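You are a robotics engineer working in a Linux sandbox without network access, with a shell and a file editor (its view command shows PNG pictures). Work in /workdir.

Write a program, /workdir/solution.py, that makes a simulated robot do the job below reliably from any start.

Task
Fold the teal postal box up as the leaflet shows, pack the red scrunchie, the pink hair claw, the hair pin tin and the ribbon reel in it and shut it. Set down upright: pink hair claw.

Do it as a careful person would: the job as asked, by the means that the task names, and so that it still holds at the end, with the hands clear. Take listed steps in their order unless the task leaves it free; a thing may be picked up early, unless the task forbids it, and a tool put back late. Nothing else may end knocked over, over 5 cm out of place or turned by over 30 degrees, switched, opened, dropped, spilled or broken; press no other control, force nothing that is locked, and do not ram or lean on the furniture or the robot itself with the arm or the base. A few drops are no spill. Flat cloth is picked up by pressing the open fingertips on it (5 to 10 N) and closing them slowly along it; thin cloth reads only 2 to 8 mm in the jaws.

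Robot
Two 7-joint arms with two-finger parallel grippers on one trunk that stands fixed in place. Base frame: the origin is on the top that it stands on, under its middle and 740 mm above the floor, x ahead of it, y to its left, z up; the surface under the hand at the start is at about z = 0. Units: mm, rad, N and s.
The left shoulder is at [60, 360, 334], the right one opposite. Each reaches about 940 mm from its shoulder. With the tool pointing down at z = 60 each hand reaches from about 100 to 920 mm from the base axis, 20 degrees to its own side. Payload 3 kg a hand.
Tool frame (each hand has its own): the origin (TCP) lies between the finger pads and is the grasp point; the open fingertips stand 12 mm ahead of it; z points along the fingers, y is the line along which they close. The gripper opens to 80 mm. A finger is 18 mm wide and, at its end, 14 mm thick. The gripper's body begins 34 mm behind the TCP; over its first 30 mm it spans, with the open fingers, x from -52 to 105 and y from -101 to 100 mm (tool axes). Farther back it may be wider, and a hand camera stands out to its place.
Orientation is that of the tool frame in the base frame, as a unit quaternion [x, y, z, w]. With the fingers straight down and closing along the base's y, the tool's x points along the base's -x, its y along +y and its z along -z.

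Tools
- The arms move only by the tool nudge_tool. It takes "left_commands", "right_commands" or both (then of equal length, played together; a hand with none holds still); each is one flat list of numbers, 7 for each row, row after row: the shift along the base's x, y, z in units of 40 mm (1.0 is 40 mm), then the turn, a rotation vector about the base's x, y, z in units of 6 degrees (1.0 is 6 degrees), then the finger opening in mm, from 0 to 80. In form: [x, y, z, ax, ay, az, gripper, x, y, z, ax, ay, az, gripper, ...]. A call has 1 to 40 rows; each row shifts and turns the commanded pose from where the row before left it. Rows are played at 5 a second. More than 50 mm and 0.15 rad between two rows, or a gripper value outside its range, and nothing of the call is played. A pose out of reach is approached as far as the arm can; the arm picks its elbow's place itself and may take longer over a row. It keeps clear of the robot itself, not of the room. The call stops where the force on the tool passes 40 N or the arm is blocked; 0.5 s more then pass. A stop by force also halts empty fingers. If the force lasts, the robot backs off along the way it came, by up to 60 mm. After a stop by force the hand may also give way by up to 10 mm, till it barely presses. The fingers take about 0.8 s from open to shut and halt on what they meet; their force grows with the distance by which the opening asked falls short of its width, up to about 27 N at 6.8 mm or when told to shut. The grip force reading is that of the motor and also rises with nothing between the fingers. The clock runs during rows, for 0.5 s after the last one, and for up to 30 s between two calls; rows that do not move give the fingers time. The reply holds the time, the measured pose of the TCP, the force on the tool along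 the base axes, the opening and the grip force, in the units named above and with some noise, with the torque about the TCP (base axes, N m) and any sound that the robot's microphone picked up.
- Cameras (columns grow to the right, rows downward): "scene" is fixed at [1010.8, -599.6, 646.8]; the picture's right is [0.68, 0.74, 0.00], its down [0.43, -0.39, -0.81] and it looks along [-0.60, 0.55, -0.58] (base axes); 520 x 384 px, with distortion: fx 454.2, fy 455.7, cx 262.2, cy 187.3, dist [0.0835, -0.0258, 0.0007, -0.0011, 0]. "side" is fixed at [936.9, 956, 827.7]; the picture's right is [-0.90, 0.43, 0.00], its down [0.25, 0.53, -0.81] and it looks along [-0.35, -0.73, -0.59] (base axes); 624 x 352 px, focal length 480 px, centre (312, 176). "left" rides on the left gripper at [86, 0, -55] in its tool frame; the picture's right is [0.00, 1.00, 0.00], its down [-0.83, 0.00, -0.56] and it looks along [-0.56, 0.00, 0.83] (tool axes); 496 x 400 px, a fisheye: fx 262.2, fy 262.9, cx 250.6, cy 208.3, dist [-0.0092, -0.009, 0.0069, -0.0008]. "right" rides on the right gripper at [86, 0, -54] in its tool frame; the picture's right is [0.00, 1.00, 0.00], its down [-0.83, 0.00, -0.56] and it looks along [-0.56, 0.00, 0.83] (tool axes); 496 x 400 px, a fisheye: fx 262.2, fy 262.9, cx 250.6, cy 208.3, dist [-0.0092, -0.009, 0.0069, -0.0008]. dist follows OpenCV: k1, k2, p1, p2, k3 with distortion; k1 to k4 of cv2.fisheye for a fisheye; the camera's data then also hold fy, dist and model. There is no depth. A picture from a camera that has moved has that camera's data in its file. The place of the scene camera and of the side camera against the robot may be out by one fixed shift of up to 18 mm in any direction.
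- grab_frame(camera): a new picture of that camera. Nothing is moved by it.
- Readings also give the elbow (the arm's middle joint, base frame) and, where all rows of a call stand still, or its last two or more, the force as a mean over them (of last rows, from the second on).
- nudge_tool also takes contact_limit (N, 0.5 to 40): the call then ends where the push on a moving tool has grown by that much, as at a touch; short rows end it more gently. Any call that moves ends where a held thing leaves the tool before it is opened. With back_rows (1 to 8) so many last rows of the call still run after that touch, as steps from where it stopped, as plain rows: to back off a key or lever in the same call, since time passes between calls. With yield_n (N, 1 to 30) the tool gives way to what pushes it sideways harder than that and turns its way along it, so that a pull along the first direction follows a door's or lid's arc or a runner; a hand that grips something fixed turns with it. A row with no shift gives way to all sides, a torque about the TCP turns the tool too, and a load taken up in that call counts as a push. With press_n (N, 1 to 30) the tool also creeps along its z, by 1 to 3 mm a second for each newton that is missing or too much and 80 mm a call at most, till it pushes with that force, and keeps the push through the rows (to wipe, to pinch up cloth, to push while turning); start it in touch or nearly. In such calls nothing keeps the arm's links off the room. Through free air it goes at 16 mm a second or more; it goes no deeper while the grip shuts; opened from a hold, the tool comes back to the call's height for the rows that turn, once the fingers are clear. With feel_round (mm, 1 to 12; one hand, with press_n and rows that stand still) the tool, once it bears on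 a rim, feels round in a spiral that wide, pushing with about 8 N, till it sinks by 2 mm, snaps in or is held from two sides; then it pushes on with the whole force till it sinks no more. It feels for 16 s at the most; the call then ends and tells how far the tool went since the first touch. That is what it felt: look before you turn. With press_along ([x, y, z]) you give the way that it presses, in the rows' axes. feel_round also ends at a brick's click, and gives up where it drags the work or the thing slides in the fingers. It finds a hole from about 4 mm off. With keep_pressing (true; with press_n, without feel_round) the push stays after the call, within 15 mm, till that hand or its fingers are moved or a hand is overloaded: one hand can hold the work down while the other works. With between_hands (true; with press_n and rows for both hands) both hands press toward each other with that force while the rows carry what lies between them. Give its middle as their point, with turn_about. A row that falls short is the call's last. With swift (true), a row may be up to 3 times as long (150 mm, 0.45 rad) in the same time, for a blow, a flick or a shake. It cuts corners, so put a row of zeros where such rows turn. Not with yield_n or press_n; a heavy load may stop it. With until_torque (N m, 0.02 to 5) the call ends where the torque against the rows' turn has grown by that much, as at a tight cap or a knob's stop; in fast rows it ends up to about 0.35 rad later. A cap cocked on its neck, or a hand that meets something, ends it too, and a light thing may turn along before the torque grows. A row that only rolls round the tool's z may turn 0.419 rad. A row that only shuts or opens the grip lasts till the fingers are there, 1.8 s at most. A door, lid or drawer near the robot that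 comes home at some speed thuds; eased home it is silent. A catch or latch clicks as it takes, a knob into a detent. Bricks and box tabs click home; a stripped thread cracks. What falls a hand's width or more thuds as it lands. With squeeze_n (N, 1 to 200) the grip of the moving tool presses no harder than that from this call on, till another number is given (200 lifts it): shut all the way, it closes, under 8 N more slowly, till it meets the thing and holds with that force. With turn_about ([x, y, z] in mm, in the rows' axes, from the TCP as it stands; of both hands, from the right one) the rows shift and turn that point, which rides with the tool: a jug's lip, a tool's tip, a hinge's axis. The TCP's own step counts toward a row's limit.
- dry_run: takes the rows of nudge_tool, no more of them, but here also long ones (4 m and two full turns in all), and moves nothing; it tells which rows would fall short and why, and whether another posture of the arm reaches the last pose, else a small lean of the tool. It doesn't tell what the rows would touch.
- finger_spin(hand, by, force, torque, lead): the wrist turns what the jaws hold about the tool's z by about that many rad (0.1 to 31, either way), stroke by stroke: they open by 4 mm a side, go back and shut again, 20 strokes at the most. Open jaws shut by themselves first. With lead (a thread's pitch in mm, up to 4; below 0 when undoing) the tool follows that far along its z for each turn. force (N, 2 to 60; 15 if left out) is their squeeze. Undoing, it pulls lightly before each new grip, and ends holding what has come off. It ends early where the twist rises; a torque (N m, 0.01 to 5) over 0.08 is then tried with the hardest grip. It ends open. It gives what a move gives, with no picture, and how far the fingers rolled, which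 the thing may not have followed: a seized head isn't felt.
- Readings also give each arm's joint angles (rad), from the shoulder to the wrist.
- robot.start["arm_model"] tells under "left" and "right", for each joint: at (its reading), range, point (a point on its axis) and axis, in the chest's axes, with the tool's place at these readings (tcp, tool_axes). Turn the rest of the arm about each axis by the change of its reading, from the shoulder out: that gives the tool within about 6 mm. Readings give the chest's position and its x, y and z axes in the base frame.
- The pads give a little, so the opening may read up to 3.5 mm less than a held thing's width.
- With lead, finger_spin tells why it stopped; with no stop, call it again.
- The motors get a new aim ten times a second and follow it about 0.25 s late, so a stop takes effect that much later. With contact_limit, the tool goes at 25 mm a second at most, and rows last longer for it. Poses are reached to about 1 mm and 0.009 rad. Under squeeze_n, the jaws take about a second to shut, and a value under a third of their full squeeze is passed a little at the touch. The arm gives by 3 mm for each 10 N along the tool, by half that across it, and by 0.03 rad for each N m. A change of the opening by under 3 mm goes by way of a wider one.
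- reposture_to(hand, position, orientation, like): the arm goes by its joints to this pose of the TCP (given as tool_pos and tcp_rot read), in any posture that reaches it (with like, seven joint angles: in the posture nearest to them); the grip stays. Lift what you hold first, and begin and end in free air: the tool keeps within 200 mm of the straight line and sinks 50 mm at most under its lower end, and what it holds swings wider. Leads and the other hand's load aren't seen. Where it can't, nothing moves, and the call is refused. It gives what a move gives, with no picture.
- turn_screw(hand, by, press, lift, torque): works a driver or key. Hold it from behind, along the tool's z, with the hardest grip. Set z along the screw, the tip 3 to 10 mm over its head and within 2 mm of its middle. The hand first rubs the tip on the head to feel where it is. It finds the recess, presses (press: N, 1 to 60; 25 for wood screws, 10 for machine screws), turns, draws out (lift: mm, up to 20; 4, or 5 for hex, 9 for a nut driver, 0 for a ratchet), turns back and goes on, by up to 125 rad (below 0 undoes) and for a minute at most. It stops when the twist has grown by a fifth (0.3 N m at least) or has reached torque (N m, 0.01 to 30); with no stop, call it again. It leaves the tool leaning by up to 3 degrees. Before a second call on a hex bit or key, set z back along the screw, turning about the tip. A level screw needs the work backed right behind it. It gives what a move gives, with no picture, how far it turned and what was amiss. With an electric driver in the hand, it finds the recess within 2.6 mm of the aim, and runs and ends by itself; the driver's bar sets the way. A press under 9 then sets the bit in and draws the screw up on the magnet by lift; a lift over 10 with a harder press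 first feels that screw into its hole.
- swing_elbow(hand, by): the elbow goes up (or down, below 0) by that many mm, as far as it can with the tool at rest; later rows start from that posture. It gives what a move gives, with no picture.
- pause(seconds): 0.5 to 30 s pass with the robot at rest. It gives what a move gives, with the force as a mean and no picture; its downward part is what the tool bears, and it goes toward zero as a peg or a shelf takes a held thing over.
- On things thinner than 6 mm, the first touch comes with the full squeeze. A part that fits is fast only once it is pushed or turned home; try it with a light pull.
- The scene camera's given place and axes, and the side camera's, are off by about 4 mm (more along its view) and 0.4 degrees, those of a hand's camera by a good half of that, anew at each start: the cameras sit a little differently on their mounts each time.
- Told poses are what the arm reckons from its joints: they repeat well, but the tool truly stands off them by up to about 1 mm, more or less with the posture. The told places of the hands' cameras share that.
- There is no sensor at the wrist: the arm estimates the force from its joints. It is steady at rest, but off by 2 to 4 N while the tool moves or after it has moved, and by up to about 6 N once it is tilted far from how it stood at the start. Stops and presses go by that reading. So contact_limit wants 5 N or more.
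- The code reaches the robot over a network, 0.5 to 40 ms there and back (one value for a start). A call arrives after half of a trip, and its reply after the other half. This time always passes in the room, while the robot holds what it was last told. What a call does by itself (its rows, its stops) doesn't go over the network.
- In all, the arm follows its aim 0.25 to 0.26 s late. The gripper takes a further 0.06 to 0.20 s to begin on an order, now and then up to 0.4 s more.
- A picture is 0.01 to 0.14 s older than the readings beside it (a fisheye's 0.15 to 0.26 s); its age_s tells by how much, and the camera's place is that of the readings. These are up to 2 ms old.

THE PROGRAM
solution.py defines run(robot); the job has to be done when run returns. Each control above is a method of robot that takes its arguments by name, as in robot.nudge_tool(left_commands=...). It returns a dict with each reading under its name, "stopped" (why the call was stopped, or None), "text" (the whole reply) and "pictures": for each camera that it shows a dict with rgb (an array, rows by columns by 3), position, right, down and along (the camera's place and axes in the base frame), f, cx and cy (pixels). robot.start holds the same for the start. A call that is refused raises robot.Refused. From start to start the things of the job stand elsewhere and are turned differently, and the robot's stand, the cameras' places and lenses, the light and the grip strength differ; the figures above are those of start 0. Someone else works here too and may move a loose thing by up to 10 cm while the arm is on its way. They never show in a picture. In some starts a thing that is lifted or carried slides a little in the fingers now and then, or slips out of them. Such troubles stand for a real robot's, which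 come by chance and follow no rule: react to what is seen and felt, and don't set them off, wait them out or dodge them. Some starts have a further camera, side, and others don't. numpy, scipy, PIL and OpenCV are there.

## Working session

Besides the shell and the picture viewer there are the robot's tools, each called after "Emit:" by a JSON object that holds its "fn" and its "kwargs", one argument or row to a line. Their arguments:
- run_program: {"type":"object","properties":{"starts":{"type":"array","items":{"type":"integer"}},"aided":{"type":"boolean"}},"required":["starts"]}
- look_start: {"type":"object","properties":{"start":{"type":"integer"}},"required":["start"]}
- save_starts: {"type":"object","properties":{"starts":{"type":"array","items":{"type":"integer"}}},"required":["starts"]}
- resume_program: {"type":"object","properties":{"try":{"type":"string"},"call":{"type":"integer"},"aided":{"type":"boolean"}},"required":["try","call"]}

Start 0 reads:
t: 0.0
left_tool_pos: [485.6, -11.9, 323.3]
left_tcp_rot: [-0.002, 1.0, 0.0, 0.0]
left_force: [0.0, 0.0, 0.0]
left_wrist_torque: [0.0, 0.0, 0.0]
left_grip_width: 80.0
left_grasp_force: 0.1
left_joint angles: [0.641, 0.061, 0.079, 2.018, -0.005, 1.065, 0.724]
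left_elbow: [137.0, 294.1, 643.9]
right_tool_pos: [451.8, -465.0, 304.9]
right_tcp_rot: [0.0, 1.0, 0.0, 0.0]
right_force: [0.0, 0.0, 0.0]
right_wrist_torque: [0.0, 0.0, 0.0]
right_grip_width: 80.0
right_grasp_force: 0.1
right_joint angles: [-0.271, -0.401, 0.007, 2.562, 0.003, 0.981, -0.265]
right_elbow: [15.0, -347.1, 657.2]
chest position: [0.1, -0.1, 334.1]
chest axes: [[1.0, 0.0004, 0.0], [-0.0004, 1.0, 0.0], [0.0, 0.0, 1.0]]
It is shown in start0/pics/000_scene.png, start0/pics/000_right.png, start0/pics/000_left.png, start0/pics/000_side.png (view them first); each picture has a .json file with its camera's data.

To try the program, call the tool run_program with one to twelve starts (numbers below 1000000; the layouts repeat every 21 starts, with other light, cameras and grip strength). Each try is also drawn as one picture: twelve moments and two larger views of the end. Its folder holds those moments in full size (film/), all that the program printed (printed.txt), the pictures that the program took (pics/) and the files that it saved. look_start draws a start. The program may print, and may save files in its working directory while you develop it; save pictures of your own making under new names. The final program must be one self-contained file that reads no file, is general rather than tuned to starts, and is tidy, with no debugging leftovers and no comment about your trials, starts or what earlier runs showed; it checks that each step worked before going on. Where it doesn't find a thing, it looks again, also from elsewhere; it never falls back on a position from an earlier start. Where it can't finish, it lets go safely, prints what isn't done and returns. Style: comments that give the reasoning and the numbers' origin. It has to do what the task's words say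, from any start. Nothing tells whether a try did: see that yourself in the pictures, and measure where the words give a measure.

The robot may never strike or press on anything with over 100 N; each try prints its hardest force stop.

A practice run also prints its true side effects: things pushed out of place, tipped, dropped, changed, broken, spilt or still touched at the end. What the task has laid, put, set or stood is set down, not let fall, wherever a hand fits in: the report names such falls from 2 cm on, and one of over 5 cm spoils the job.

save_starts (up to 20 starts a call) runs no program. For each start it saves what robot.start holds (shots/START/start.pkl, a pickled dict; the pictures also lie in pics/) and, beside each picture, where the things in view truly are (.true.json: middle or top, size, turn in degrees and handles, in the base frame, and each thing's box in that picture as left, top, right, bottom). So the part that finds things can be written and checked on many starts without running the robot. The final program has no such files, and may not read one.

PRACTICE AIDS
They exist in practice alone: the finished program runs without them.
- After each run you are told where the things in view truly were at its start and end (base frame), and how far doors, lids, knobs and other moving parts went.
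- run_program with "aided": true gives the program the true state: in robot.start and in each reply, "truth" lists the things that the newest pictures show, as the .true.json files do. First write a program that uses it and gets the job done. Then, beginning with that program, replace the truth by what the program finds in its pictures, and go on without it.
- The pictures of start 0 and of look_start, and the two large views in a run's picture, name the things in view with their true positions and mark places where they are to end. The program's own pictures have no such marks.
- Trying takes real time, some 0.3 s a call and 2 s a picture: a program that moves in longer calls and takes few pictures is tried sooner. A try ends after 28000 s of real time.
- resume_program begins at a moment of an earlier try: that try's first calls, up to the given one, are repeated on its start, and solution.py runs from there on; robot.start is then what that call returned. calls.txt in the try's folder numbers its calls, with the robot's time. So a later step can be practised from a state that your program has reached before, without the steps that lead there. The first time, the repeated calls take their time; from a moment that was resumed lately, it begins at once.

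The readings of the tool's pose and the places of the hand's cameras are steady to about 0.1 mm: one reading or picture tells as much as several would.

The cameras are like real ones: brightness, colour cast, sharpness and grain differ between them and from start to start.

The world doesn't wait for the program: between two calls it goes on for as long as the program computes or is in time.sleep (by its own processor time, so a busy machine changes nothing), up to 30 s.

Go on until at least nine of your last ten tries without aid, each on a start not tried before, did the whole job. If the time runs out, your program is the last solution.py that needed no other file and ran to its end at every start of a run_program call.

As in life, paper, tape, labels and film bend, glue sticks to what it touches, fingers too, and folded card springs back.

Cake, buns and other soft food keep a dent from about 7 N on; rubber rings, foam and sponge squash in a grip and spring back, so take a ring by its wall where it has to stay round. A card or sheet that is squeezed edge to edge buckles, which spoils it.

```bash
cd /workdir; ls -laR . | head -60; cat start0/pics/*.json; nproc; free -g; python3 -V
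```

```text
.:
total 16
drwxr-xr-x  4 agent agent 4096 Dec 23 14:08 .
drwxr-xr-x 22 root  root  4096 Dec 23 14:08 ..
drwxr-xr-x  2 agent agent 4096 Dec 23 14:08 pics
drwxr-xr-x  3 agent agent 4096 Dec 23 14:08 start0

./pics:
total 8
drwxr-xr-x 2 agent agent 4096 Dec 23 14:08 .
drwxr-xr-x 4 agent agent 4096 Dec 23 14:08 ..

./start0:
total 12
drwxr-xr-x 3 agent agent 4096 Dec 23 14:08 .
drwxr-xr-x 4 agent agent 4096 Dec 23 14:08 ..
drwxr-xr-x 2 agent agent 4096 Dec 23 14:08 pics

./start0/pics:
total 1200
drwxr-xr-x 2 agent agent   4096 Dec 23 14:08 .
drwxr-xr-x 3 agent agent   4096 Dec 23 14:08 ..
-rw-r--r-- 1 agent agent    270 Jan  1  1970 000_left.json
-rw-r--r-- 1 agent agent 269886 Jan  1  1970 000_left.png
-rw-r--r-- 1 agent agent    271 Jan  1  1970 000_right.json
-rw-r--r-- 1 agent agent 252317 Jan  1  1970 000_right.png
-rw-r--r-- 1 agent agent    274 Jan  1  1970 000_scene.json
-rw-r--r-- 1 agent agent 314796 Jan  1  1970 000_scene.png
-rw-r--r-- 1 agent agent    195 Jan  1  1970 000_side.json
-rw-r--r-- 1 agent agent 362663 Jan  1  1970 000_side.png
{"position": [399.4, -12.2, 376.8], "right": [-0.0041, 1.0, -0.0007], "down": [0.8263, 0.0037, 0.5632], "along": [0.5632, 0.0017, -0.8263], "f": 262.2, "cx": 250.6, "cy": 208.3, "fy": 262.9, "dist": [-0.0092, -0.009, 0.0069, -0.0008], "model": "fisheye", "age_s": 0.192}{"position": [366.1, -464.6, 359.5], "right": [-0.0012, 1.0, -0.0004], "down": [0.8263, 0.0012, 0.5631], "along": [0.5631, 0.0003, -0.8263], "f": 262.2, "cx": 250.6, "cy": 208.3, "fy": 262.9, "dist": [-0.0092, -0.009, 0.0069, -0.0008], "model": "fisheye", "age_s": 0.231}{"position": [1010.8, -599.6, 646.8], "right": [0.676, 0.7369, 0.0], "down": [0.4273, -0.3919, -0.8148], "along": [-0.6004, 0.5508, -0.5798], "f": 454.2, "cx": 262.2, "cy": 187.3, "fy":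 455.7, "dist": [0.0835, -0.0258, 0.0007, -0.0011, 0], "model": "radial", "age_s": 0.095}{"position": [936.9, 956.0, 827.7], "right": [-0.9034, 0.4287, 0.0], "down": [0.2512, 0.5293, -0.8104], "along": [-0.3474, -0.7322, -0.5859], "f": 479.7, "cx": 312.0, "cy": 176.0, "age_s": 0.104}2
               total        used        free      shared  buff/cache   available
Mem:               3           0           3           0           0           3
Swap:              0           0           0
Python 3.13.15
```

View /workdir/start0/pics/000_scene.png

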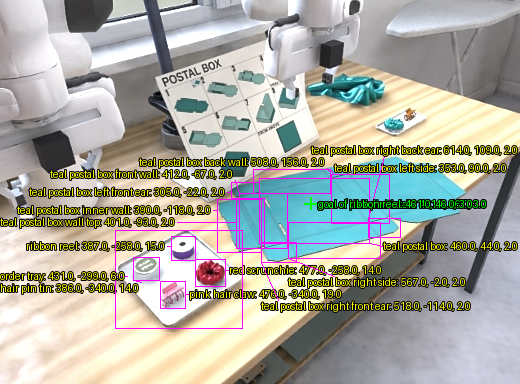

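View /workdir/start0/pics/000_right.png

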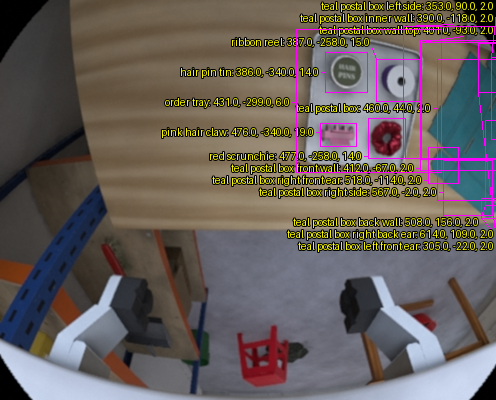

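View /workdir/start0/pics/000_left.png

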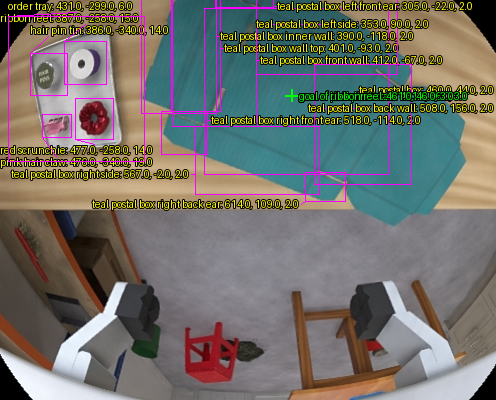

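View /workdir/start0/pics/000_side.png

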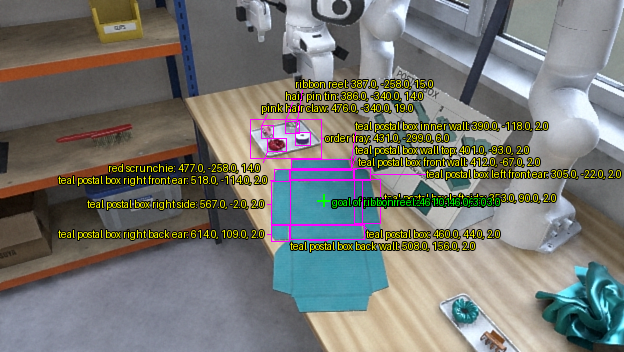

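Emit:
{"fn": "save_starts", "kwargs": {
  "starts": [0,1,2,3,4,5,6,7,8,9,10,11,12,13,14,15,16,17,18,19]
}}

```text
shots/0: start.pkl, pics/000_scene.true.json, pics/000_right.true.json, pics/000_left.true.json, pics/000_side.true.json
shots/1: start.pkl, pics/000_scene.true.json, pics/000_right.true.json, pics/000_left.true.json, pics/000_side.true.json
shots/2: start.pkl, pics/000_scene.true.json, pics/000_right.true.json, pics/000_left.true.json, pics/000_side.true.json
shots/3: start.pkl, pics/000_scene.true.json, pics/000_right.true.json, pics/000_left.true.json, pics/000_side.true.json
shots/4: start.pkl, pics/000_scene.true.json, pics/000_right.true.json, pics/000_left.true.json, pics/000_side.true.json
shots/5: start.pkl, pics/000_scene.true.json, pics/000_right.true.json, pics/000_left.true.json, pics/000_side.true.json
shots/6: start.pkl, pics/000_scene.true.json, pics/000_right.true.json, pics/000_left.true.json, pics/000_side.true.json
shots/7: start.pkl, pics/000_scene.true.json, pics/000_right.true.json, pics/000_left.true.json, pics/000_side.true.json
shots/8: start.pkl, pics/000_scene.true.json, pics/000_right.true.json, pics/000_left.true.json, pics/000_side.true.json
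shots/9: start.pkl, pics/000_scene.true.json, pics/000_right.true.json, pics/000_left.true.json, pics/000_side.true.json
shots/10: start.pkl, pics/000_scene.true.json, pics/000_right.true.json, pics/000_left.true.json, pics/000_side.true.json
shots/11: start.pkl, pics/000_scene.true.json, pics/000_right.true.json, pics/000_left.true.json, pics/000_side.true.json
shots/12: start.pkl, pics/000_scene.true.json, pics/000_right.true.json, pics/000_left.true.json, pics/000_side.true.json
shots/13: start.pkl, pics/000_scene.true.json, pics/000_right.true.json, pics/000_left.true.json, pics/000_side.true.json
shots/14: start.pkl, pics/000_scene.true.json, pics/000_right.true.json, pics/000_left.true.json, pics/000_side.true.json
shots/15: start.pkl, pics/000_scene.true.json, pics/000_right.true.json, pics/000_left.true.json, pics/000_side.true.json
shots/16: start.pkl, pics/000_scene.true.json, pics/000_right.true.json, pics/000_left.true.json, pics/000_side.true.json
shots/17: start.pkl, pics/000_scene.true.json, pics/000_right.true.json, pics/000_left.true.json, pics/000_side.true.json
shots/18: start.pkl, pics/000_scene.true.json, pics/000_right.true.json, pics/000_left.true.json, pics/000_side.true.json
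shots/19: start.pkl, pics/000_scene.true.json, pics/000_right.true.json, pics/000_left.true.json, pics/000_side.true.json
```

```bash
cd /workdir; ls shots/0 shots/0/pics; cat shots/0/pics/*scene.true.json
```

```text
shots/0:
pics
start.pkl

shots/0/pics:
000_left.json
000_left.png
000_left.true.json
000_right.json
000_right.png
000_right.true.json
000_scene.json
000_scene.png
000_scene.true.json
000_side.json
000_side.png
000_side.true.json
{"time_s": 0.0, "things": [{"name": "teal postal box", "centre": [460.0, 44.0, 2.0], "size": [183.0, 193.0, 3.0], "yaw": -23.0, "tilt": 0, "foot_top_z": [0.0, 3.0], "box": [259, 178, 369, 243]}, {"name": "red scrunchie", "centre": [477.0, -258.0, 14.0], "corners": [[451.0, -245.0, 13.0], [460.0, -280.0, 13.0], [502.0, -271.0, 14.0], [490.0, -233.0, 13.0]], "top_z": 26.0, "own_corners": [[499.0, -275.0, 14.0], [497.0, -239.0, 13.0], [453.0, -241.0, 13.0], [454.0, -274.0, 14.0]], "lies_open": 0.71, "box": [195, 259, 225, 286]}, {"name": "teal postal box inside", "top": [461.0, 46.0, 3.0], "size": [156.0, 156.0], "yaw": -23.0}, {"name": "pink hair claw", "centre": [476.0, -340.0, 19.0], "size": [45.0, 24.0, 29.0], "yaw": 90.0, "tilt": 0, "foot_top_z": [4.0, 33.0], "box": [160, 281, 185, 308]}, {"name": "hair pin tin", "centre": [386.0, -340.0, 14.0], "size": [46.0, 46.0, 20.0], "yaw": 90.0, "tilt": 0, "foot_top_z": [4.0, 24.0], "box": [133, 257, 159, 280]}, {"name": "ribbon reel", "centre": [387.0, -258.0, 15.0], "size": [46.0, 46.0, 22.0], "yaw": 90.0, "tilt": 0, "foot_top_z": [4.0, 26.0], "box": [171, 236, 195, 260]}, {"name": "teal postal box right side", "centre": [567.0, -2.0, 2.0], "moves": "turns", "axis": [-0.4, -0.92, 0.0], "pivot": [544.0, 8.0, 2.0], "now": 0.0, "shut_open": [90.0, 0.0], "box": [288, 222, 380, 258]}, {"name":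 "teal postal box front wall", "centre": [412.0, -67.0, 2.0], "moves": "turns", "axis": [-0.92, 0.4, 0.0], "pivot": [422.0, -44.0, 2.0], "now": -0.0, "shut_open": [90.0, 0.0], "box": [239, 193, 287, 248]}, {"name": "teal postal box right front ear", "centre": [518.0, -114.0, 2.0], "handles": [[505.0, -133.0, 2.0]], "moves": "turns", "axis": [-0.92, 0.4, 0.0], "pivot": [530.0, -88.0, 2.0], "now": -0.0, "shut_open": [90.0, 0.0], "box": [261, 242, 296, 262]}, {"name": "teal postal box wall top", "centre": [401.0, -93.0, 2.0], "moves": "turns", "axis": [-0.92, 0.4, 0.0], "pivot": [402.0, -89.0, 2.0], "now": -0.0, "shut_open": [90.0, 0.0], "box": [236, 198, 264, 248]}, {"name": "order tray", "centre": [431.0, -299.0, 6.0], "size": [170.0, 190.0, 12.0], "yaw": 90.0, "tilt": 0, "foot_top_z": [0.0, 12.0], "box": [115, 230, 242, 328]}, {"name": "teal postal box inner wall", "centre": [390.0, -118.0, 2.0], "handles": [[384.0, -133.0, 2.0]], "moves": "turns", "axis": [-0.92, 0.4, 0.0], "pivot": [400.0, -96.0, 2.0], "now": 0.0, "shut_open": [90.0, 0.0], "box": [217, 199, 261, 252]}, {"name": "teal postal box left side", "centre": [353.0, 90.0, 2.0], "moves": "turns", "axis": [0.4, 0.92, 0.0], "pivot": [376.0, 81.0, 2.0], "now": 0.0, "shut_open": [90.0, 0.0], "box": [253, 169, 330, 193]}, {"name": "teal postal box back wall", "centre": [508.0, 156.0, 2.0], "moves": "turns", "axis": [0.92, -0.4, 0.0], "pivot": [498.0, 133.0, 2.0], "now": -0.0, "shut_open": [90.0, 0.0], "box": [331, 174, 389, 223]}, {"name": "teal postal box right back ear", "centre": [614.0, 109.0, 2.0], "handles": [[619.0, 130.0, 2.0]], "moves": "turns", "axis": [0.92, -0.4, 0.0], "pivot": [604.0, 84.0, 2.0], "now": 0.0, "shut_open": [90.0, 0.0], "box": [368, 218, 400, 237]}, {"name": "teal postal box left front ear",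 "centre": [305.0, -22.0, 2.0], "handles": [[305.0, -47.0, 2.0]], "moves": "turns", "axis": [-0.92, 0.4, 0.0], "pivot": [316.0, 5.0, 2.0], "now": -0.0, "shut_open": [90.0, 0.0], "box": [231, 182, 259, 198]}]}
```

```bash
cd /workdir; mkdir -p dev tmp; cat > dev/mont.py <<'E'
import sys,cv2,numpy as np
def mont(files,out,cols=3,scale=1.0,labels=None):
    ims=[cv2.imread(f) if isinstance(f,str) else f for f in files]
    ims=[cv2.resize(i,None,fx=scale,fy=scale,interpolation=cv2.INTER_CUBIC if scale>1 else cv2.INTER_AREA) for i in ims]
    h=max(i.shape[0] for i in ims); w=max(i.shape[1] for i in ims)
    rows=(len(ims)+cols-1)//cols
    M=np.zeros((rows*h,cols*w,3),np.uint8)
    for k,i in enumerate(ims):
        i=i.copy()
        lab=labels[k] if labels else (files[k][-28:] if isinstance(files[k],str) else str(k))
        cv2.putText(i,lab,(3,13),0,0.42,(0,0,0),3);cv2.putText(i,lab,(3,13),0,0.42,(0,255,255),1)
        M[k//cols*h:k//cols*h+i.shape[0],k%cols*w:k%cols*w+i.shape[1]]=i
    cv2.imwrite(out,M)
if __name__=='__main__':
    mont(sys.argv[4:],sys.argv[1],int(sys.argv[2]),float(sys.argv[3]))
E
python3 dev/mont.py tmp/a.png 4 1 $(for i in 0 1 2 3 4 5 6 7 8 9 10 11; do echo shots/$i/pics/000_scene.png; done)
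python3 - <<'E'
import cv2
i=cv2.imread('shots/0/pics/000_scene.png')
cv2.imwrite('tmp/b.png',cv2.resize(i[30:280,140:480],None,fx=4,fy=4,interpolation=cv2.INTER_CUBIC))
import pickle
d=pickle.load(open('shots/0/start.pkl','rb'))
for k,v in d.items():
    if k!='pictures': print(k,v)
print({k:(v if k!='rgb' else v.shape) for k,v in d['pictures']['left'].items()})
E
```

```text
stopped None
text t: 0.0
left_tool_pos: [485.6, -11.9, 323.3]
left_tcp_rot: [-0.002, 1.0, 0.0, 0.0]
left_force: [0.0, 0.0, 0.0]
left_wrist_torque: [0.0, 0.0, 0.0]
left_grip_width: 80.0
left_grasp_force: 0.1
left_joint angles: [0.641, 0.061, 0.079, 2.018, -0.005, 1.065, 0.724]
left_elbow: [137.0, 294.1, 643.9]
right_tool_pos: [451.8, -465.0, 304.9]
right_tcp_rot: [0.0, 1.0, 0.0, 0.0]
right_force: [0.0, 0.0, 0.0]
right_wrist_torque: [0.0, 0.0, 0.0]
right_grip_width: 80.0
right_grasp_force: 0.1
right_joint angles: [-0.271, -0.401, 0.007, 2.562, 0.003, 0.981, -0.265]
right_elbow: [15.0, -347.1, 657.2]
chest position: [0.1, -0.1, 334.1]
chest axes: [[1.0, 0.0004, 0.0], [-0.0004, 1.0, 0.0], [0.0, 0.0, 1.0]]
t 0.0
left_tool_pos [485.6, -11.9, 323.3]
left_tcp_rot [-0.002, 1.0, 0.0, 0.0]
left_force [0.0, 0.0, 0.0]
left_wrist_torque [0.0, 0.0, 0.0]
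left_grip_width 80.0
left_grasp_force 0.1
left_joint angles [0.641, 0.061, 0.079, 2.018, -0.005, 1.065, 0.724]
left_elbow [137.0, 294.1, 643.9]
right_tool_pos [451.8, -465.0, 304.9]
right_tcp_rot [0.0, 1.0, 0.0, 0.0]
right_force [0.0, 0.0, 0.0]
right_wrist_torque [0.0, 0.0, 0.0]
right_grip_width 80.0
right_grasp_force 0.1
right_joint angles [-0.271, -0.401, 0.007, 2.562, 0.003, 0.981, -0.265]
right_elbow [15.0, -347.1, 657.2]
chest position [0.1, -0.1, 334.1]
chest axes [[1.0, 0.0004, 0.0], [-0.0004, 1.0, 0.0], [0.0, 0.0, 1.0]]
arm_model {'left': {'at': [0.64019, 0.06056, 0.07941, 2.0169, -0.00524, 1.06448, 0.72466], 'range': [[-2.86234, 2.86234], [-1.72788, 1.72788], [-2.86234, 2.86234], [0.10472, 3.03687], [-2.86234, 2.86234], [-0.57596, 3.12414], [-3.64774, 2.07694]], 'point': [[60.0, 360.0, 0.0], [60.0, 360.0, 0.0], [75.3, 348.6, 315.5], [137.3, 294.3, 310.5], [419.6, 46.2, 196.4], [419.6, 46.2, 196.4], [485.6, -12.0, 89.4]], 'axis': [[0.0, 0.0, -1.0], [0.5974, 0.802, 0.0], [-0.0485, 0.0361, -0.9982], [0.659, 0.7521, -0.0048], [-0.6562, 0.5781, 0.485], [0.6609, 0.7504, -0.0002], [0.0001, 0.0001, 1.0]], 'slides': [False, False, False, False, False, False, False], 'tcp': [485.6, -12.0, -10.6], 'tool_axes': [[-1.0, -0.0027, 0.0001], [-0.0027, 1.0, -0.0001], [-0.0001, -0.0001, -1.0]]}, 'right': {'at': [-0.27018, -0.40125, 0.0075, 2.56197, 0.00367, 0.98105, -0.26546], 'range': [[-2.86234, 2.86234], [-1.72788, 1.72788], [-2.86234, 2.86234], [0.10472, 3.03687], [-2.86234, 2.86234], [-0.57596, 3.12414], [-3.64774, 2.07694]], 'point': [[60.0, -360.0, 0.0], [60.0, -360.0, 0.0], [-58.9, -327.1, 290.9], [14.4, -346.7, 323.2], [366.7, -442.1, 178.1], [366.7, -442.1, 178.1], [451.6, -465.2, 71.1]], 'axis': [[0.0, 0.0, 1.0], [0.2669, 0.9637, 0.0], [-0.3764, 0.1042, 0.9206], [0.2603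, 0.9655, -0.0029], [0.8019, -0.2178, -0.5563], [0.2623, 0.965, 0.0002], [0.0, 0.0002, -1.0]], 'slides': [False, False, False, False, False, False, False], 'tcp': [451.6, -465.2, -28.9], 'tool_axes': [[-1.0, 0.0, 0.0], [0.0, 1.0, 0.0002], [0.0, 0.0002, -1.0]]}}
{'position': array([399.4, -12.2, 376.8]), 'right': array([-4.1e-03,  1.0e+00, -7.0e-04]), 'down': array([0.8263, 0.0037, 0.5632]), 'along': array([ 0.5632,  0.0017, -0.8263]), 'f': 262.2, 'cx': 250.6, 'cy': 208.3, 'fy': 262.9, 'dist': array([-0.0092, -0.009 ,  0.0069, -0.0008]), 'model': 'fisheye', 'age_s': 0.192, 'rgb': (400, 496, 3)}
```

View /workdir/tmp/a.png

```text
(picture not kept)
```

View /workdir/tmp/b.png

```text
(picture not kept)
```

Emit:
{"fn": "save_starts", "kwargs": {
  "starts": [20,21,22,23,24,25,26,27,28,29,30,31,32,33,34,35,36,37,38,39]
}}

```text
shots/20: start.pkl, pics/000_scene.true.json, pics/000_right.true.json, pics/000_left.true.json, pics/000_side.true.json
shots/21: start.pkl, pics/000_scene.true.json, pics/000_right.true.json, pics/000_left.true.json, pics/000_side.true.json
shots/22: start.pkl, pics/000_scene.true.json, pics/000_right.true.json, pics/000_left.true.json, pics/000_side.true.json
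shots/23: start.pkl, pics/000_scene.true.json, pics/000_right.true.json, pics/000_left.true.json, pics/000_side.true.json
shots/24: start.pkl, pics/000_scene.true.json, pics/000_right.true.json, pics/000_left.true.json, pics/000_side.true.json
shots/25: start.pkl, pics/000_scene.true.json, pics/000_right.true.json, pics/000_left.true.json, pics/000_side.true.json
shots/26: start.pkl, pics/000_scene.true.json, pics/000_right.true.json, pics/000_left.true.json, pics/000_side.true.json
shots/27: start.pkl, pics/000_scene.true.json, pics/000_right.true.json, pics/000_left.true.json, pics/000_side.true.json
shots/28: start.pkl, pics/000_scene.true.json, pics/000_right.true.json, pics/000_left.true.json, pics/000_side.true.json
shots/29: start.pkl, pics/000_scene.true.json, pics/000_right.true.json, pics/000_left.true.json, pics/000_side.true.json
shots/30: start.pkl, pics/000_scene.true.json, pics/000_right.true.json, pics/000_left.true.json, pics/000_side.true.json
shots/31: start.pkl, pics/000_scene.true.json, pics/000_right.true.json, pics/000_left.true.json, pics/000_side.true.json
shots/32: start.pkl, pics/000_scene.true.json, pics/000_right.true.json, pics/000_left.true.json, pics/000_side.true.json
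shots/33: start.pkl, pics/000_scene.true.json, pics/000_right.true.json, pics/000_left.true.json, pics/000_side.true.json
shots/34: start.pkl, pics/000_scene.true.json, pics/000_right.true.json, pics/000_left.true.json, pics/000_side.true.json
shots/35: start.pkl, pics/000_scene.true.json, pics/000_right.true.json, pics/000_left.true.json, pics/000_side.true.json
shots/36: start.pkl, pics/000_scene.true.json, pics/000_right.true.json, pics/000_left.true.json, pics/000_side.true.json
shots/37: start.pkl, pics/000_scene.true.json, pics/000_right.true.json, pics/000_left.true.json, pics/000_side.true.json
shots/38: start.pkl, pics/000_scene.true.json, pics/000_right.true.json, pics/000_left.true.json, pics/000_side.true.json
shots/39: start.pkl, pics/000_scene.true.json, pics/000_right.true.json, pics/000_left.true.json, pics/000_side.true.json
```

```bash
cd /workdir; cat > dev/tab.py <<'E'
import json,glob,pickle,numpy as np
for s in range(40):
    T={}
    for f in glob.glob(f'shots/{s}/pics/*.true.json'):
        for t in json.load(open(f))['things']: T[t['name']]=t
    d=pickle.load(open(f'shots/{s}/start.pkl','rb'))
    b=T.get('teal postal box',{}); tr=T.get('order tray',{})
    print(s,'box',b.get('centre'),b.get('yaw'),b.get('size'),'tray',tr.get('centre'),tr.get('yaw'),'L',[int(v) for v in d['left_tool_pos']],'R',[int(v) for v in d['right_tool_pos']],'cam',d['pictures']['scene']['position'].astype(int),'side' in d['pictures'])
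names=set()
for f in glob.glob(f'shots/*/pics/*.true.json'):
    for t in json.load(open(f))['things']: names.add(t['name'])
print(sorted(names))
E
python3 dev/tab.py | sed 's/\.0//g'
```

```text
0 box [460, 44, 2] -23 [183, 193, 3] tray [431, -299, 6] 90 L [485, -11, 323] R [451, -465, 304] cam [1010 -599  646] True
1 box [465, 89, 2] -25 [183, 193, 3] tray [449, -260, 6] 89 L [663, -17, 234] R [445, -375, 293] cam [649 781 717] True
2 box [70, -178, 2] 177 [183, 193, 3] tray None None L [445, 469, 342] R [552, 88, 336] cam [ 711 -370  995] True
3 box [458, 33, 2] -3 [183, 193, 3] tray [429, -267, 6] 95 L [619, 39, 326] R [379, -426, 333] cam [ 846 -652  676] True
4 box [526, 61, 2] 5 [183, 193, 3] tray [448, -262, 6] 87 L [624, 105, 316] R [408, -424, 338] cam [ 704 -711  691] True
5 box [462, 61, 2] 10 [183, 193, 3] tray [440, -266, 6] 90 L [607, 27, 333] R [475, -389, 283] cam [ 983 -538  694] True
6 box [65, -174, 2] -175 [183, 193, 3] tray None None L [519, 401, 294] R [558, -43, 333] cam [-86  -9 877] True
7 box [178, -178, 2] 171 [183, 193, 3] tray None None L [477, 316, 276] R [523, -112, 277] cam [ 292 -753  900] True
8 box [536, 65, 2] -48 [183, 193, 3] tray None None L [613, 297, 289] R [591, -314, 234] cam [1272  242  704] True
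9 box [480, 69, 2] -8 [183, 193, 3] tray [452, -295, 6] 89 L [641, 81, 286] R [528, -402, 258] cam [ 857 -596  723] True
10 box [173, -111, 2] -165 [183, 193, 3] tray None None L [474, 446, 308] R [584, -57, 325] cam [-281  288  956] True
11 box [503, 98, 2] 25 [183, 193, 3] tray None None L [567, 58, 261] R [521, -426, 330] cam [1104 -565  635] True
12 box [430, 73, 2] -6 [183, 193, 3] tray [420, -282, 6] 98 L [558, -44, 265] R [379, -510, 241] cam [1133  905  799] True
13 box [537, 45, 2] -7 [183, 193, 3] tray [438, -280, 6] 81 L [591, -27, 332] R [425, -492, 293] cam [ 930 -711  641] True
14 box [496, 85, 2] 2 [183, 193, 3] tray [443, -263, 6] 92 L [653, 38, 282] R [563, -413, 335] cam [ 914 -394  864] True
15 box [507, 38, 2] -28 [183, 193, 3] tray None None L [599, 6, 263] R [460, -499, 342] cam [ 979 -570  781] True
16 box [52, -193, 2] 178 [183, 193, 3] tray None None L [580, 271, 259] R [526, -195, 245] cam [-87  -8 876] True
17 box [461, 63, 2] -10 [183, 193, 3] tray [428, -279, 6] 93 L [518, 72, 327] R [510, -425, 338] cam [ 823 -603  741] True
18 box [173, -123, 2] 172 [183, 193, 3] tray None None L [516, 429, 247] R [683, -12, 246] cam [ 161 -882  655] True
19 box [490, -102, 2] 48 [183, 193, 3] tray [649, -401, 6] 118 L [544, -7, 271] R [461, -488, 296] cam [1166 -252  756] True
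20 box [117, -178, 2] 164 [183, 193, 3] tray None None L [444, 539, 271] R [672, -5, 270] cam [-101  -11  867] True
21 box [460, 44, 2] -23 [183, 193, 3] tray [431, -299, 6] 90 L [529, 10, 290] R [476, -502, 275] cam [ 895 -544  838] True
22 box [465, 89, 2] -25 [183, 193, 3] tray [449, -260, 6] 89 L [485, 12, 311] R [500, -447, 247] cam [1082  950  785] True
23 box [70, -178, 2] 177 [183, 193, 3] tray None None L [383, 547, 299] R [553, 61, 310] cam [ 519 -593  948] True
24 box [458, 33, 2] -3 [183, 193, 3] tray None None L [484, 18, 308] R [459, -503, 342] cam [1034 -553  725] True
25 box [526, 61, 2] 5 [183, 193, 3] tray [448, -262, 6] 87 L [684, 50, 234] R [476, -473, 277] cam [1093 -578  628] True
26 box [462, 61, 2] 10 [183, 193, 3] tray [440, -266, 6] 90 L [520, 56, 324] R [474, -461, 338] cam [644 727 743] True
27 box [65, -174, 2] -175 [183, 193, 3] tray None None L [440, 427, 327] R [546, -51, 313] cam [ 525 -716  856] True
28 box [178, -178, 2] 171 [183, 193, 3] tray None None L [546, 389, 234] R [557, -48, 340] cam [  429 -1019  1152] True
29 box [536, 65, 2] -48 [183, 193, 3] tray None None L [600, 201, 329] R [575, -311, 312] cam [1282  261  670] True
30 box [480, 69, 2] -8 [183, 193, 3] tray [452, -295, 6] 89 L [555, 71, 240] R [452, -398, 281] cam [ 778 -561  803] True
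31 box [173, -111, 2] -165 [183, 193, 3] tray None None L [420, 447, 342] R [574, -49, 302] cam [-393  356  826] True
32 box [503, 98, 2] 25 [183, 193, 3] tray [433, -285, 6] 82 L [607, 80, 245] R [500, -448, 254] cam [652 739 797] True
33 box [430, 73, 2] -6 [183, 193, 3] tray [420, -282, 6] 98 L [607, 0, 253] R [380, -459, 324] cam [ 815 -593  809] True
34 box [537, 45, 2] -7 [183, 193, 3] tray [438, -280, 6] 81 L [630, -15, 331] R [438, -451, 245] cam [ 837 -591  788] True
35 box [496, 85, 2] 2 [183, 193, 3] tray [443, -262, 6] 92 L [639, 12, 260] R [469, -480, 301] cam [1315 -717  871] True
36 box [507, 38, 2] -28 [183, 193, 3] tray [415, -271, 6] 85 L [690, 19, 256] R [404, -537, 270] cam [ 863 -647  829] True
37 box [52, -193, 2] 178 [183, 193, 3] tray None None L [557, 375, 281] R [610, -229, 324] cam [ 480 -815  853] True
38 box [461, 63, 2] -10 [183, 193, 3] tray [428, -279, 6] 93 L [614, -18, 334] R [435, -475, 342] cam [578 748 683] True
39 box [173, -123, 2] 172 [183, 193, 3] tray None None L [519, 426, 248] R [485, 14, 311] cam [ 209 -856  758] True
['box leaflet', 'hair pin tin', 'left window handle', 'order tray', 'pink hair claw', 'red scrunchie', 'ribbon reel', 'teal postal box', 'teal postal box back wall', 'teal postal box front wall', 'teal postal box inner wall', 'teal postal box inside', 'teal postal box left back ear', 'teal postal box left front ear', 'teal postal box left lid wing', 'teal postal box left side', 'teal postal box lid', 'teal postal box lid flap', 'teal postal box right back ear', 'teal postal box right front ear', 'teal postal box right lid wing', 'teal postal box right side', 'teal postal box wall top']
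```

```bash
cd /workdir; python3 dev/mont.py tmp/a.png 3 1 $(for i in 2 6 7 10 16 18 20 23 19; do echo shots/$i/pics/000_side.png; done)
cat > dev/tr.py <<'E'
import json,glob,sys
def truth(s):
    T={}
    for f in glob.glob(f'/workdir/shots/{s}/pics/*.true.json'):
        for t in json.load(open(f))['things']: t.pop('box',None); T[t['name']]=t
    return T
if __name__=='__main__':
    for t in truth(sys.argv[1]).values(): print(json.dumps(t).replace('.0,',',').replace('"',''))
E
python3 dev/tr.py 3; python3 dev/tr.py 2
```

```text
{name: teal postal box, centre: [458, 33, 2.0], size: [183, 193, 3.0], yaw: -3, tilt: 0, foot_top_z: [0, 3.0]}
{name: red scrunchie, centre: [471, -222, 14.0], corners: [[443, -211, 13.0], [456, -246, 13.0], [497, -233, 14.0], [481, -196, 13.0]], top_z: 26, own_corners: [[495, -237, 14.0], [489, -201, 13.0], [445, -207, 13.0], [449, -241, 14.0]], lies_open: 0.72}
{name: teal postal box inside, top: [459, 35, 3.0], size: [156, 156.0], yaw: -3.0}
{name: pink hair claw, centre: [478, -304, 19.0], size: [45, 24, 29.0], yaw: 95, tilt: 0, foot_top_z: [4, 33.0]}
{name: hair pin tin, centre: [388, -312, 14.0], size: [46, 46, 20.0], yaw: 95, tilt: 0, foot_top_z: [4, 24.0]}
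{name: ribbon reel, centre: [381, -231, 15.0], size: [46, 46, 22.0], yaw: 95, tilt: 0, foot_top_z: [4, 26.0]}
{name: teal postal box right side, centre: [574, 27, 2.0], moves: turns, axis: [-0.06, -1, 0.0], pivot: [550, 28, 2.0], now: 0, shut_open: [90, 0.0]}
{name: teal postal box right back ear, centre: [581, 147, 2.0], handles: [[578, 168, 2.0]], moves: turns, axis: [1, -0.06, 0.0], pivot: [580, 120, 2.0], now: 0, shut_open: [90, 0.0]}
{name: teal postal box right front ear, centre: [567, -96, 2.0], handles: [[562, -118, 2.0]], moves: turns, axis: [-1, 0.06, 0.0], pivot: [570, -66, 2.0], now: -0, shut_open: [90, 0.0]}
{name: order tray, centre: [429, -267, 6.0], size: [170, 190, 12.0], yaw: 95, tilt: 0, foot_top_z: [0, 12.0]}
{name: teal postal box back wall, centre: [465, 154, 2.0], moves: turns, axis: [1, -0.06, 0.0], pivot: [464, 130, 2.0], now: -0, shut_open: [90, 0.0]}
{name: teal postal box front wall, centre: [452, -88, 2.0], moves: turns, axis: [-1, 0.06, 0.0], pivot: [453, -63, 2.0], now: -0, shut_open: [90, 0.0]}
{name: teal postal box wall top, centre: [450, -116, 2.0], moves: turns, axis: [-1, 0.06, 0.0], pivot: [450, -112, 2.0], now: -0, shut_open: [90, 0.0]}
{name: teal postal box right lid wing, centre: [578, 267, 2.0], handles: [[593, 278, 2.0]], moves: turns, axis: [-0.06, -1, 0.0], pivot: [559, 265, 2.0], now: 0, shut_open: [90, 0.0]}
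{name: teal postal box inner wall, centre: [448, -143, 2.0], handles: [[447, -159, 2.0]], moves: turns, axis: [-1, 0.06, 0.0], pivot: [450, -119, 2.0], now: 0, shut_open: [90, 0.0]}
{name: teal postal box lid, centre: [472, 270, 2.0], moves: turns, axis: [1, -0.06, 0.0], pivot: [467, 179, 2.0], now: 0, shut_open: [90, 0.0]}
{name: teal postal box, centre: [70, -178, 2.0], size: [183, 193, 3.0], yaw: 177, tilt: 0, foot_top_z: [0, 3.0]}
{name: red scrunchie, centre: [102, 140, 14.0], corners: [[130, 130, 13.0], [103, 168, 13.0], [75, 150, 14.0], [97, 112, 12.0]], top_z: 26, own_corners: [[78, 154, 14.0], [85, 118, 13.0], [128, 125, 13.0], [123, 159, 14.0]], lies_open: 0.71}
{name: teal postal box inside, top: [70, -179, 3.0], size: [156, 156.0], yaw: 177.0}
{name: pink hair claw, centre: [93, 221, 19.0], size: [45, 24, 29.0], yaw: -83, tilt: 0, foot_top_z: [4, 33.0]}
{name: hair pin tin, centre: [182, 232, 14.0], size: [46, 46, 20.0], yaw: -83, tilt: 0, foot_top_z: [4, 24.0]}
{name: ribbon reel, centre: [192, 150, 15.0], size: [46, 46, 22.0], yaw: -83, tilt: 0, foot_top_z: [4, 26.0]}
{name: box leaflet, centre: [470, -99, 133.0], size: [420, 193, 265.0], yaw: -98, tilt: 0, foot_top_z: [0, 265.0]}
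```

View /workdir/tmp/a.png

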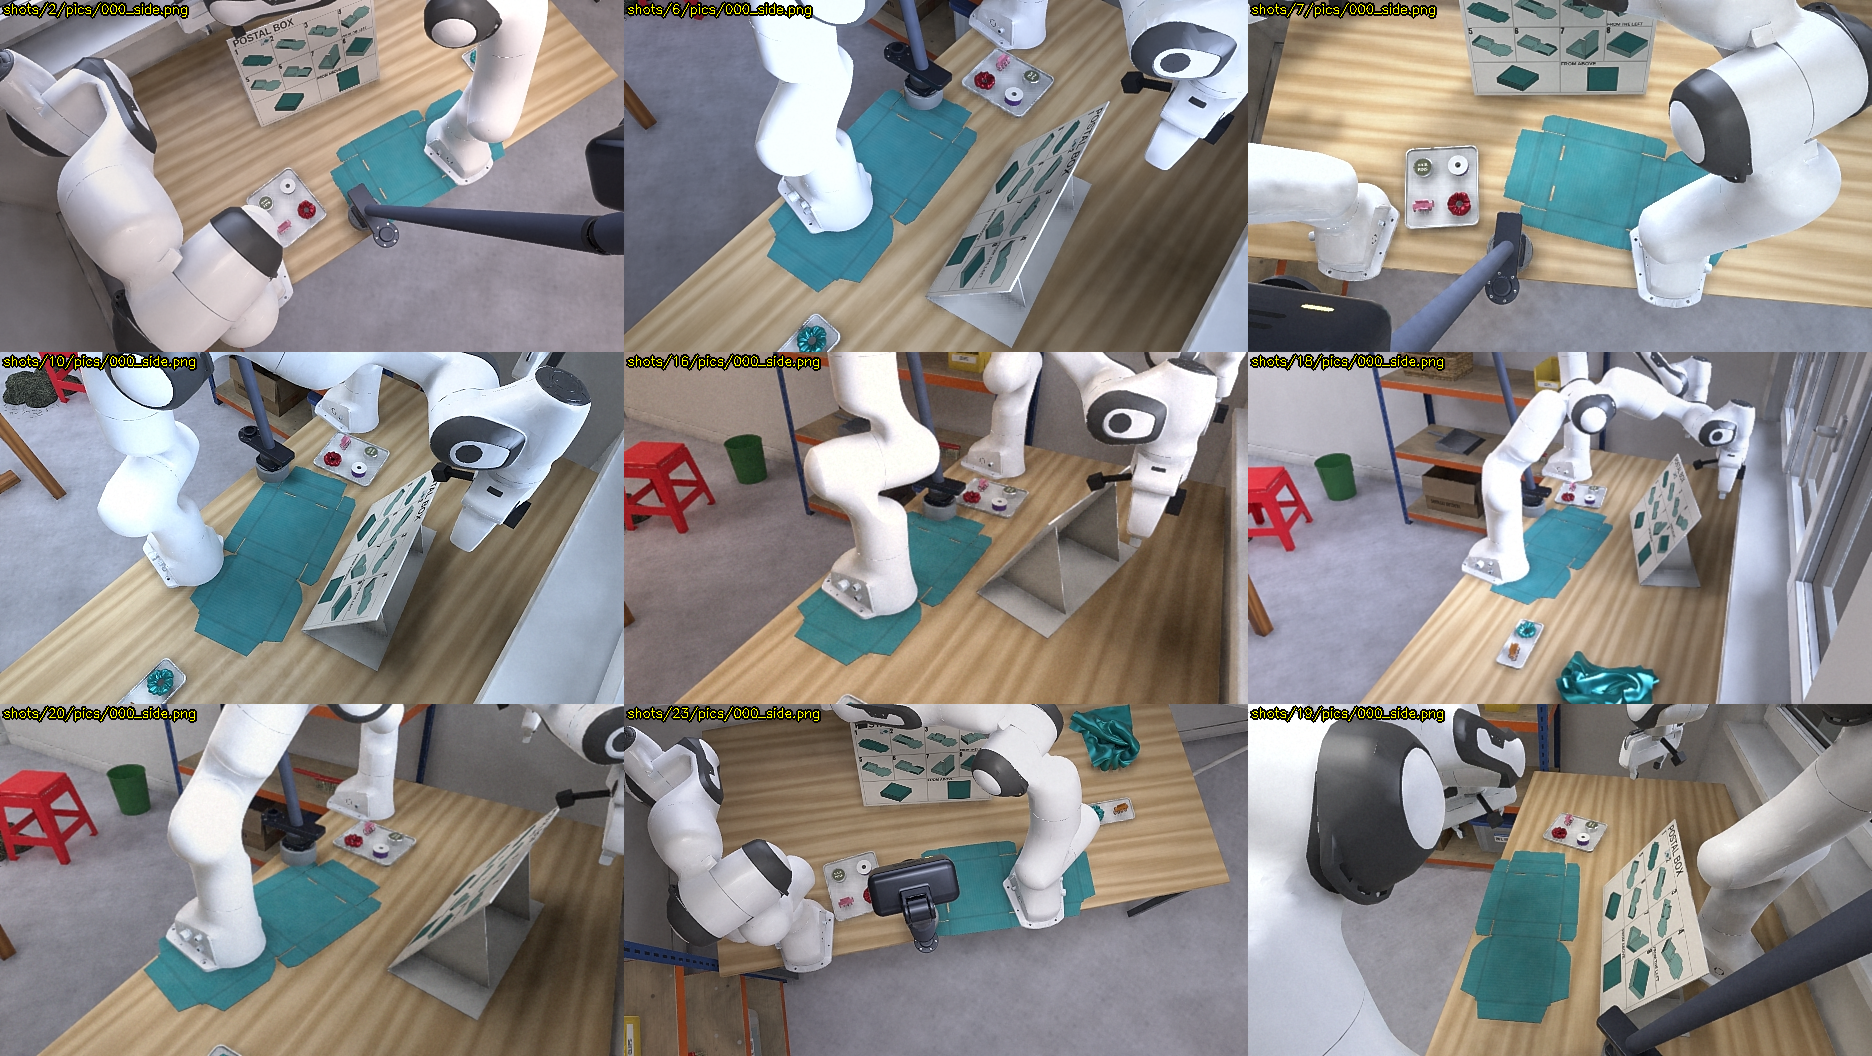

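```bash
cd /workdir; cat > dev/base.py <<'E'
import numpy as np, cv2, time, pickle, json
from scipy.spatial.transform import Rotation as Rot
np.set_printoptions(precision=1, suppress=True, linewidth=200)
HANDS=('left','right')
def unit(v):
    v=np.asarray(v,float); return v/np.linalg.norm(v)
def frame(z,y=None,x=None):
    z=unit(z)
    if y is not None:
        y=np.asarray(y,float); y=unit(y-z*(y@z)); x=np.cross(y,z)
    else:
        x=np.asarray(x,float); x=unit(x-z*(x@z)); y=np.cross(z,x)
    return np.column_stack([x,y,z])
def rot(axis,deg): return Rot.from_rotvec(unit(axis)*np.radians(deg)).as_matrix()
DOWN=frame([0,0,-1],[0,1,0])
class Bot:
    def __init__(s,robot):
        s.r=robot; s.T={}; s.grip={h:robot.start[h+'_grip_width'] for h in HANDS}; s.take(robot.start)
    def take(s,d):
        s.d=d
        tr=d.get('truth')
        if tr:
            for t in (tr['things'] if isinstance(tr,dict) and 'things' in tr else tr): s.T[t['name'].replace('teal postal box ','')]=t
        return d
    def pose(s,h): return np.array(s.d[h+'_tool_pos'],float),Rot.from_quat(s.d[h+'_tcp_rot']).as_matrix()
    def go(s,step=35,ang=7,**kw):
        opt={k:v for k,v in kw.items() if k not in HANDS}
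        tg={h:kw[h] for h in HANDS if h in kw}
        n=1; D={}
        for h,(p,R,g) in tg.items():
            p0,R0=s.pose(h); dp=np.asarray(p,float)-p0; dr=np.degrees(Rot.from_matrix(R@R0.T).as_rotvec())
            n=max(n,int(np.ceil(np.linalg.norm(dp)/step)),int(np.ceil(np.linalg.norm(dr)/ang))); D[h]=(dp,dr,g)
        k=0
        while k<n:
            m=min(40,n-k); k+=m
            d=s.take(s.r.nudge_tool(**{h+'_commands':[*(dp/n/40),*(dr/n/6),g]*m for h,(dp,dr,g) in D.items()},**opt))
            if d['stopped']: print('STOP',d['stopped']); break
        return d
    def pic(s,c,name=None):
        d=s.r.grab_frame(camera=c)
        if 'left_tool_pos' in d: s.take(d)
        p=d['pictures'][c]
        if name: pickle.dump(p,open(name+'.pkl','wb'))
        return p
E
cat > dev/e1.py <<'E'
def run(robot):
    b=Bot(robot)
    print(robot.start.keys()); print(robot.start['truth'])
    t=time.time()
    d=b.go(left=([400,50,330],rot([0,1,0],34)@DOWN,80)); print(time.time()-t,d.keys(),d['text'],d['pictures'].keys(), len(d['truth']))
    t=time.time();d=robot.grab_frame(camera='left'); print(time.time()-t,d.keys(),d['text'],[x['name'] for x in d['truth']])
    b.pic('left','a')
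    for i,p in enumerate([[420,-60,130],[480,80,130],[540,220,130],[580,330,130],[500,150,330]]):
        b.go(left=(p,rot([0,1,0],30)@DOWN,80)); b.pic('left','b%d'%i)
    R=rot([0,0,1],-150)@DOWN
    b.go(left=([450,100,330],rot([0,0,1],-75)@DOWN,80))
    d=b.go(left=([400,100,250],R,80)); print(d['text']);b.pic('left','c')
    for t in b.T.values(): print(t)
E
cat dev/base.py dev/e1.py > solution.py; python3 dev/tr.py 0 | grep leaflet;  for s in $(seq 0 39); do echo $s $(python3 dev/tr.py $s | grep leaflet); done | grep leaf | cut -c1-100
```

```text
2 {name: box leaflet, centre: [470, -99, 133.0], size: [420, 193, 265.0], yaw: -98, tilt: 0, foot_to
6 {name: box leaflet, centre: [408, -185, 133.0], size: [420, 193, 265.0], yaw: -81, tilt: 0, foot_t
7 {name: box leaflet, centre: [484, -72, 133.0], size: [420, 193, 265.0], yaw: -85, tilt: 0, foot_to
8 {name: box leaflet, centre: [331, 374, 133.0], size: [420, 193, 265.0], yaw: 49, tilt: 0, foot_top
10 {name: box leaflet, centre: [445, -103, 133.0], size: [420, 193, 265.0], yaw: -79, tilt: 0, foot_
16 {name: box leaflet, centre: [390, -84, 133.0], size: [420, 193, 265.0], yaw: -106, tilt: 0, foot_
18 {name: box leaflet, centre: [519, -66, 133.0], size: [420, 193, 265.0], yaw: -72, tilt: 0, foot_t
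20 {name: box leaflet, centre: [502, -61, 133.0], size: [420, 193, 265.0], yaw: -97, tilt: 0, foot_t
23 {name: box leaflet, centre: [470, -99, 133.0], size: [420, 193, 265.0], yaw: -98, tilt: 0, foot_t
24 {name: box leaflet, centre: [195, 17, 133.0], size: [420, 193, 265.0], yaw: 92, tilt: 0, foot_top
27 {name: box leaflet, centre: [408, -185, 133.0], size: [420, 193, 265.0], yaw: -81, tilt: 0, foot_
28 {name: box leaflet, centre: [484, -72, 133.0], size: [420, 193, 265.0], yaw: -85, tilt: 0, foot_t
31 {name: box leaflet, centre: [445, -103, 133.0], size: [420, 193, 265.0], yaw: -79, tilt: 0, foot_
37 {name: box leaflet, centre: [390, -84, 133.0], size: [420, 193, 265.0], yaw: -106, tilt: 0, foot_
39 {name: box leaflet, centre: [519, -65, 133.0], size: [420, 193, 265.0], yaw: -72, tilt: 0, foot_t
```

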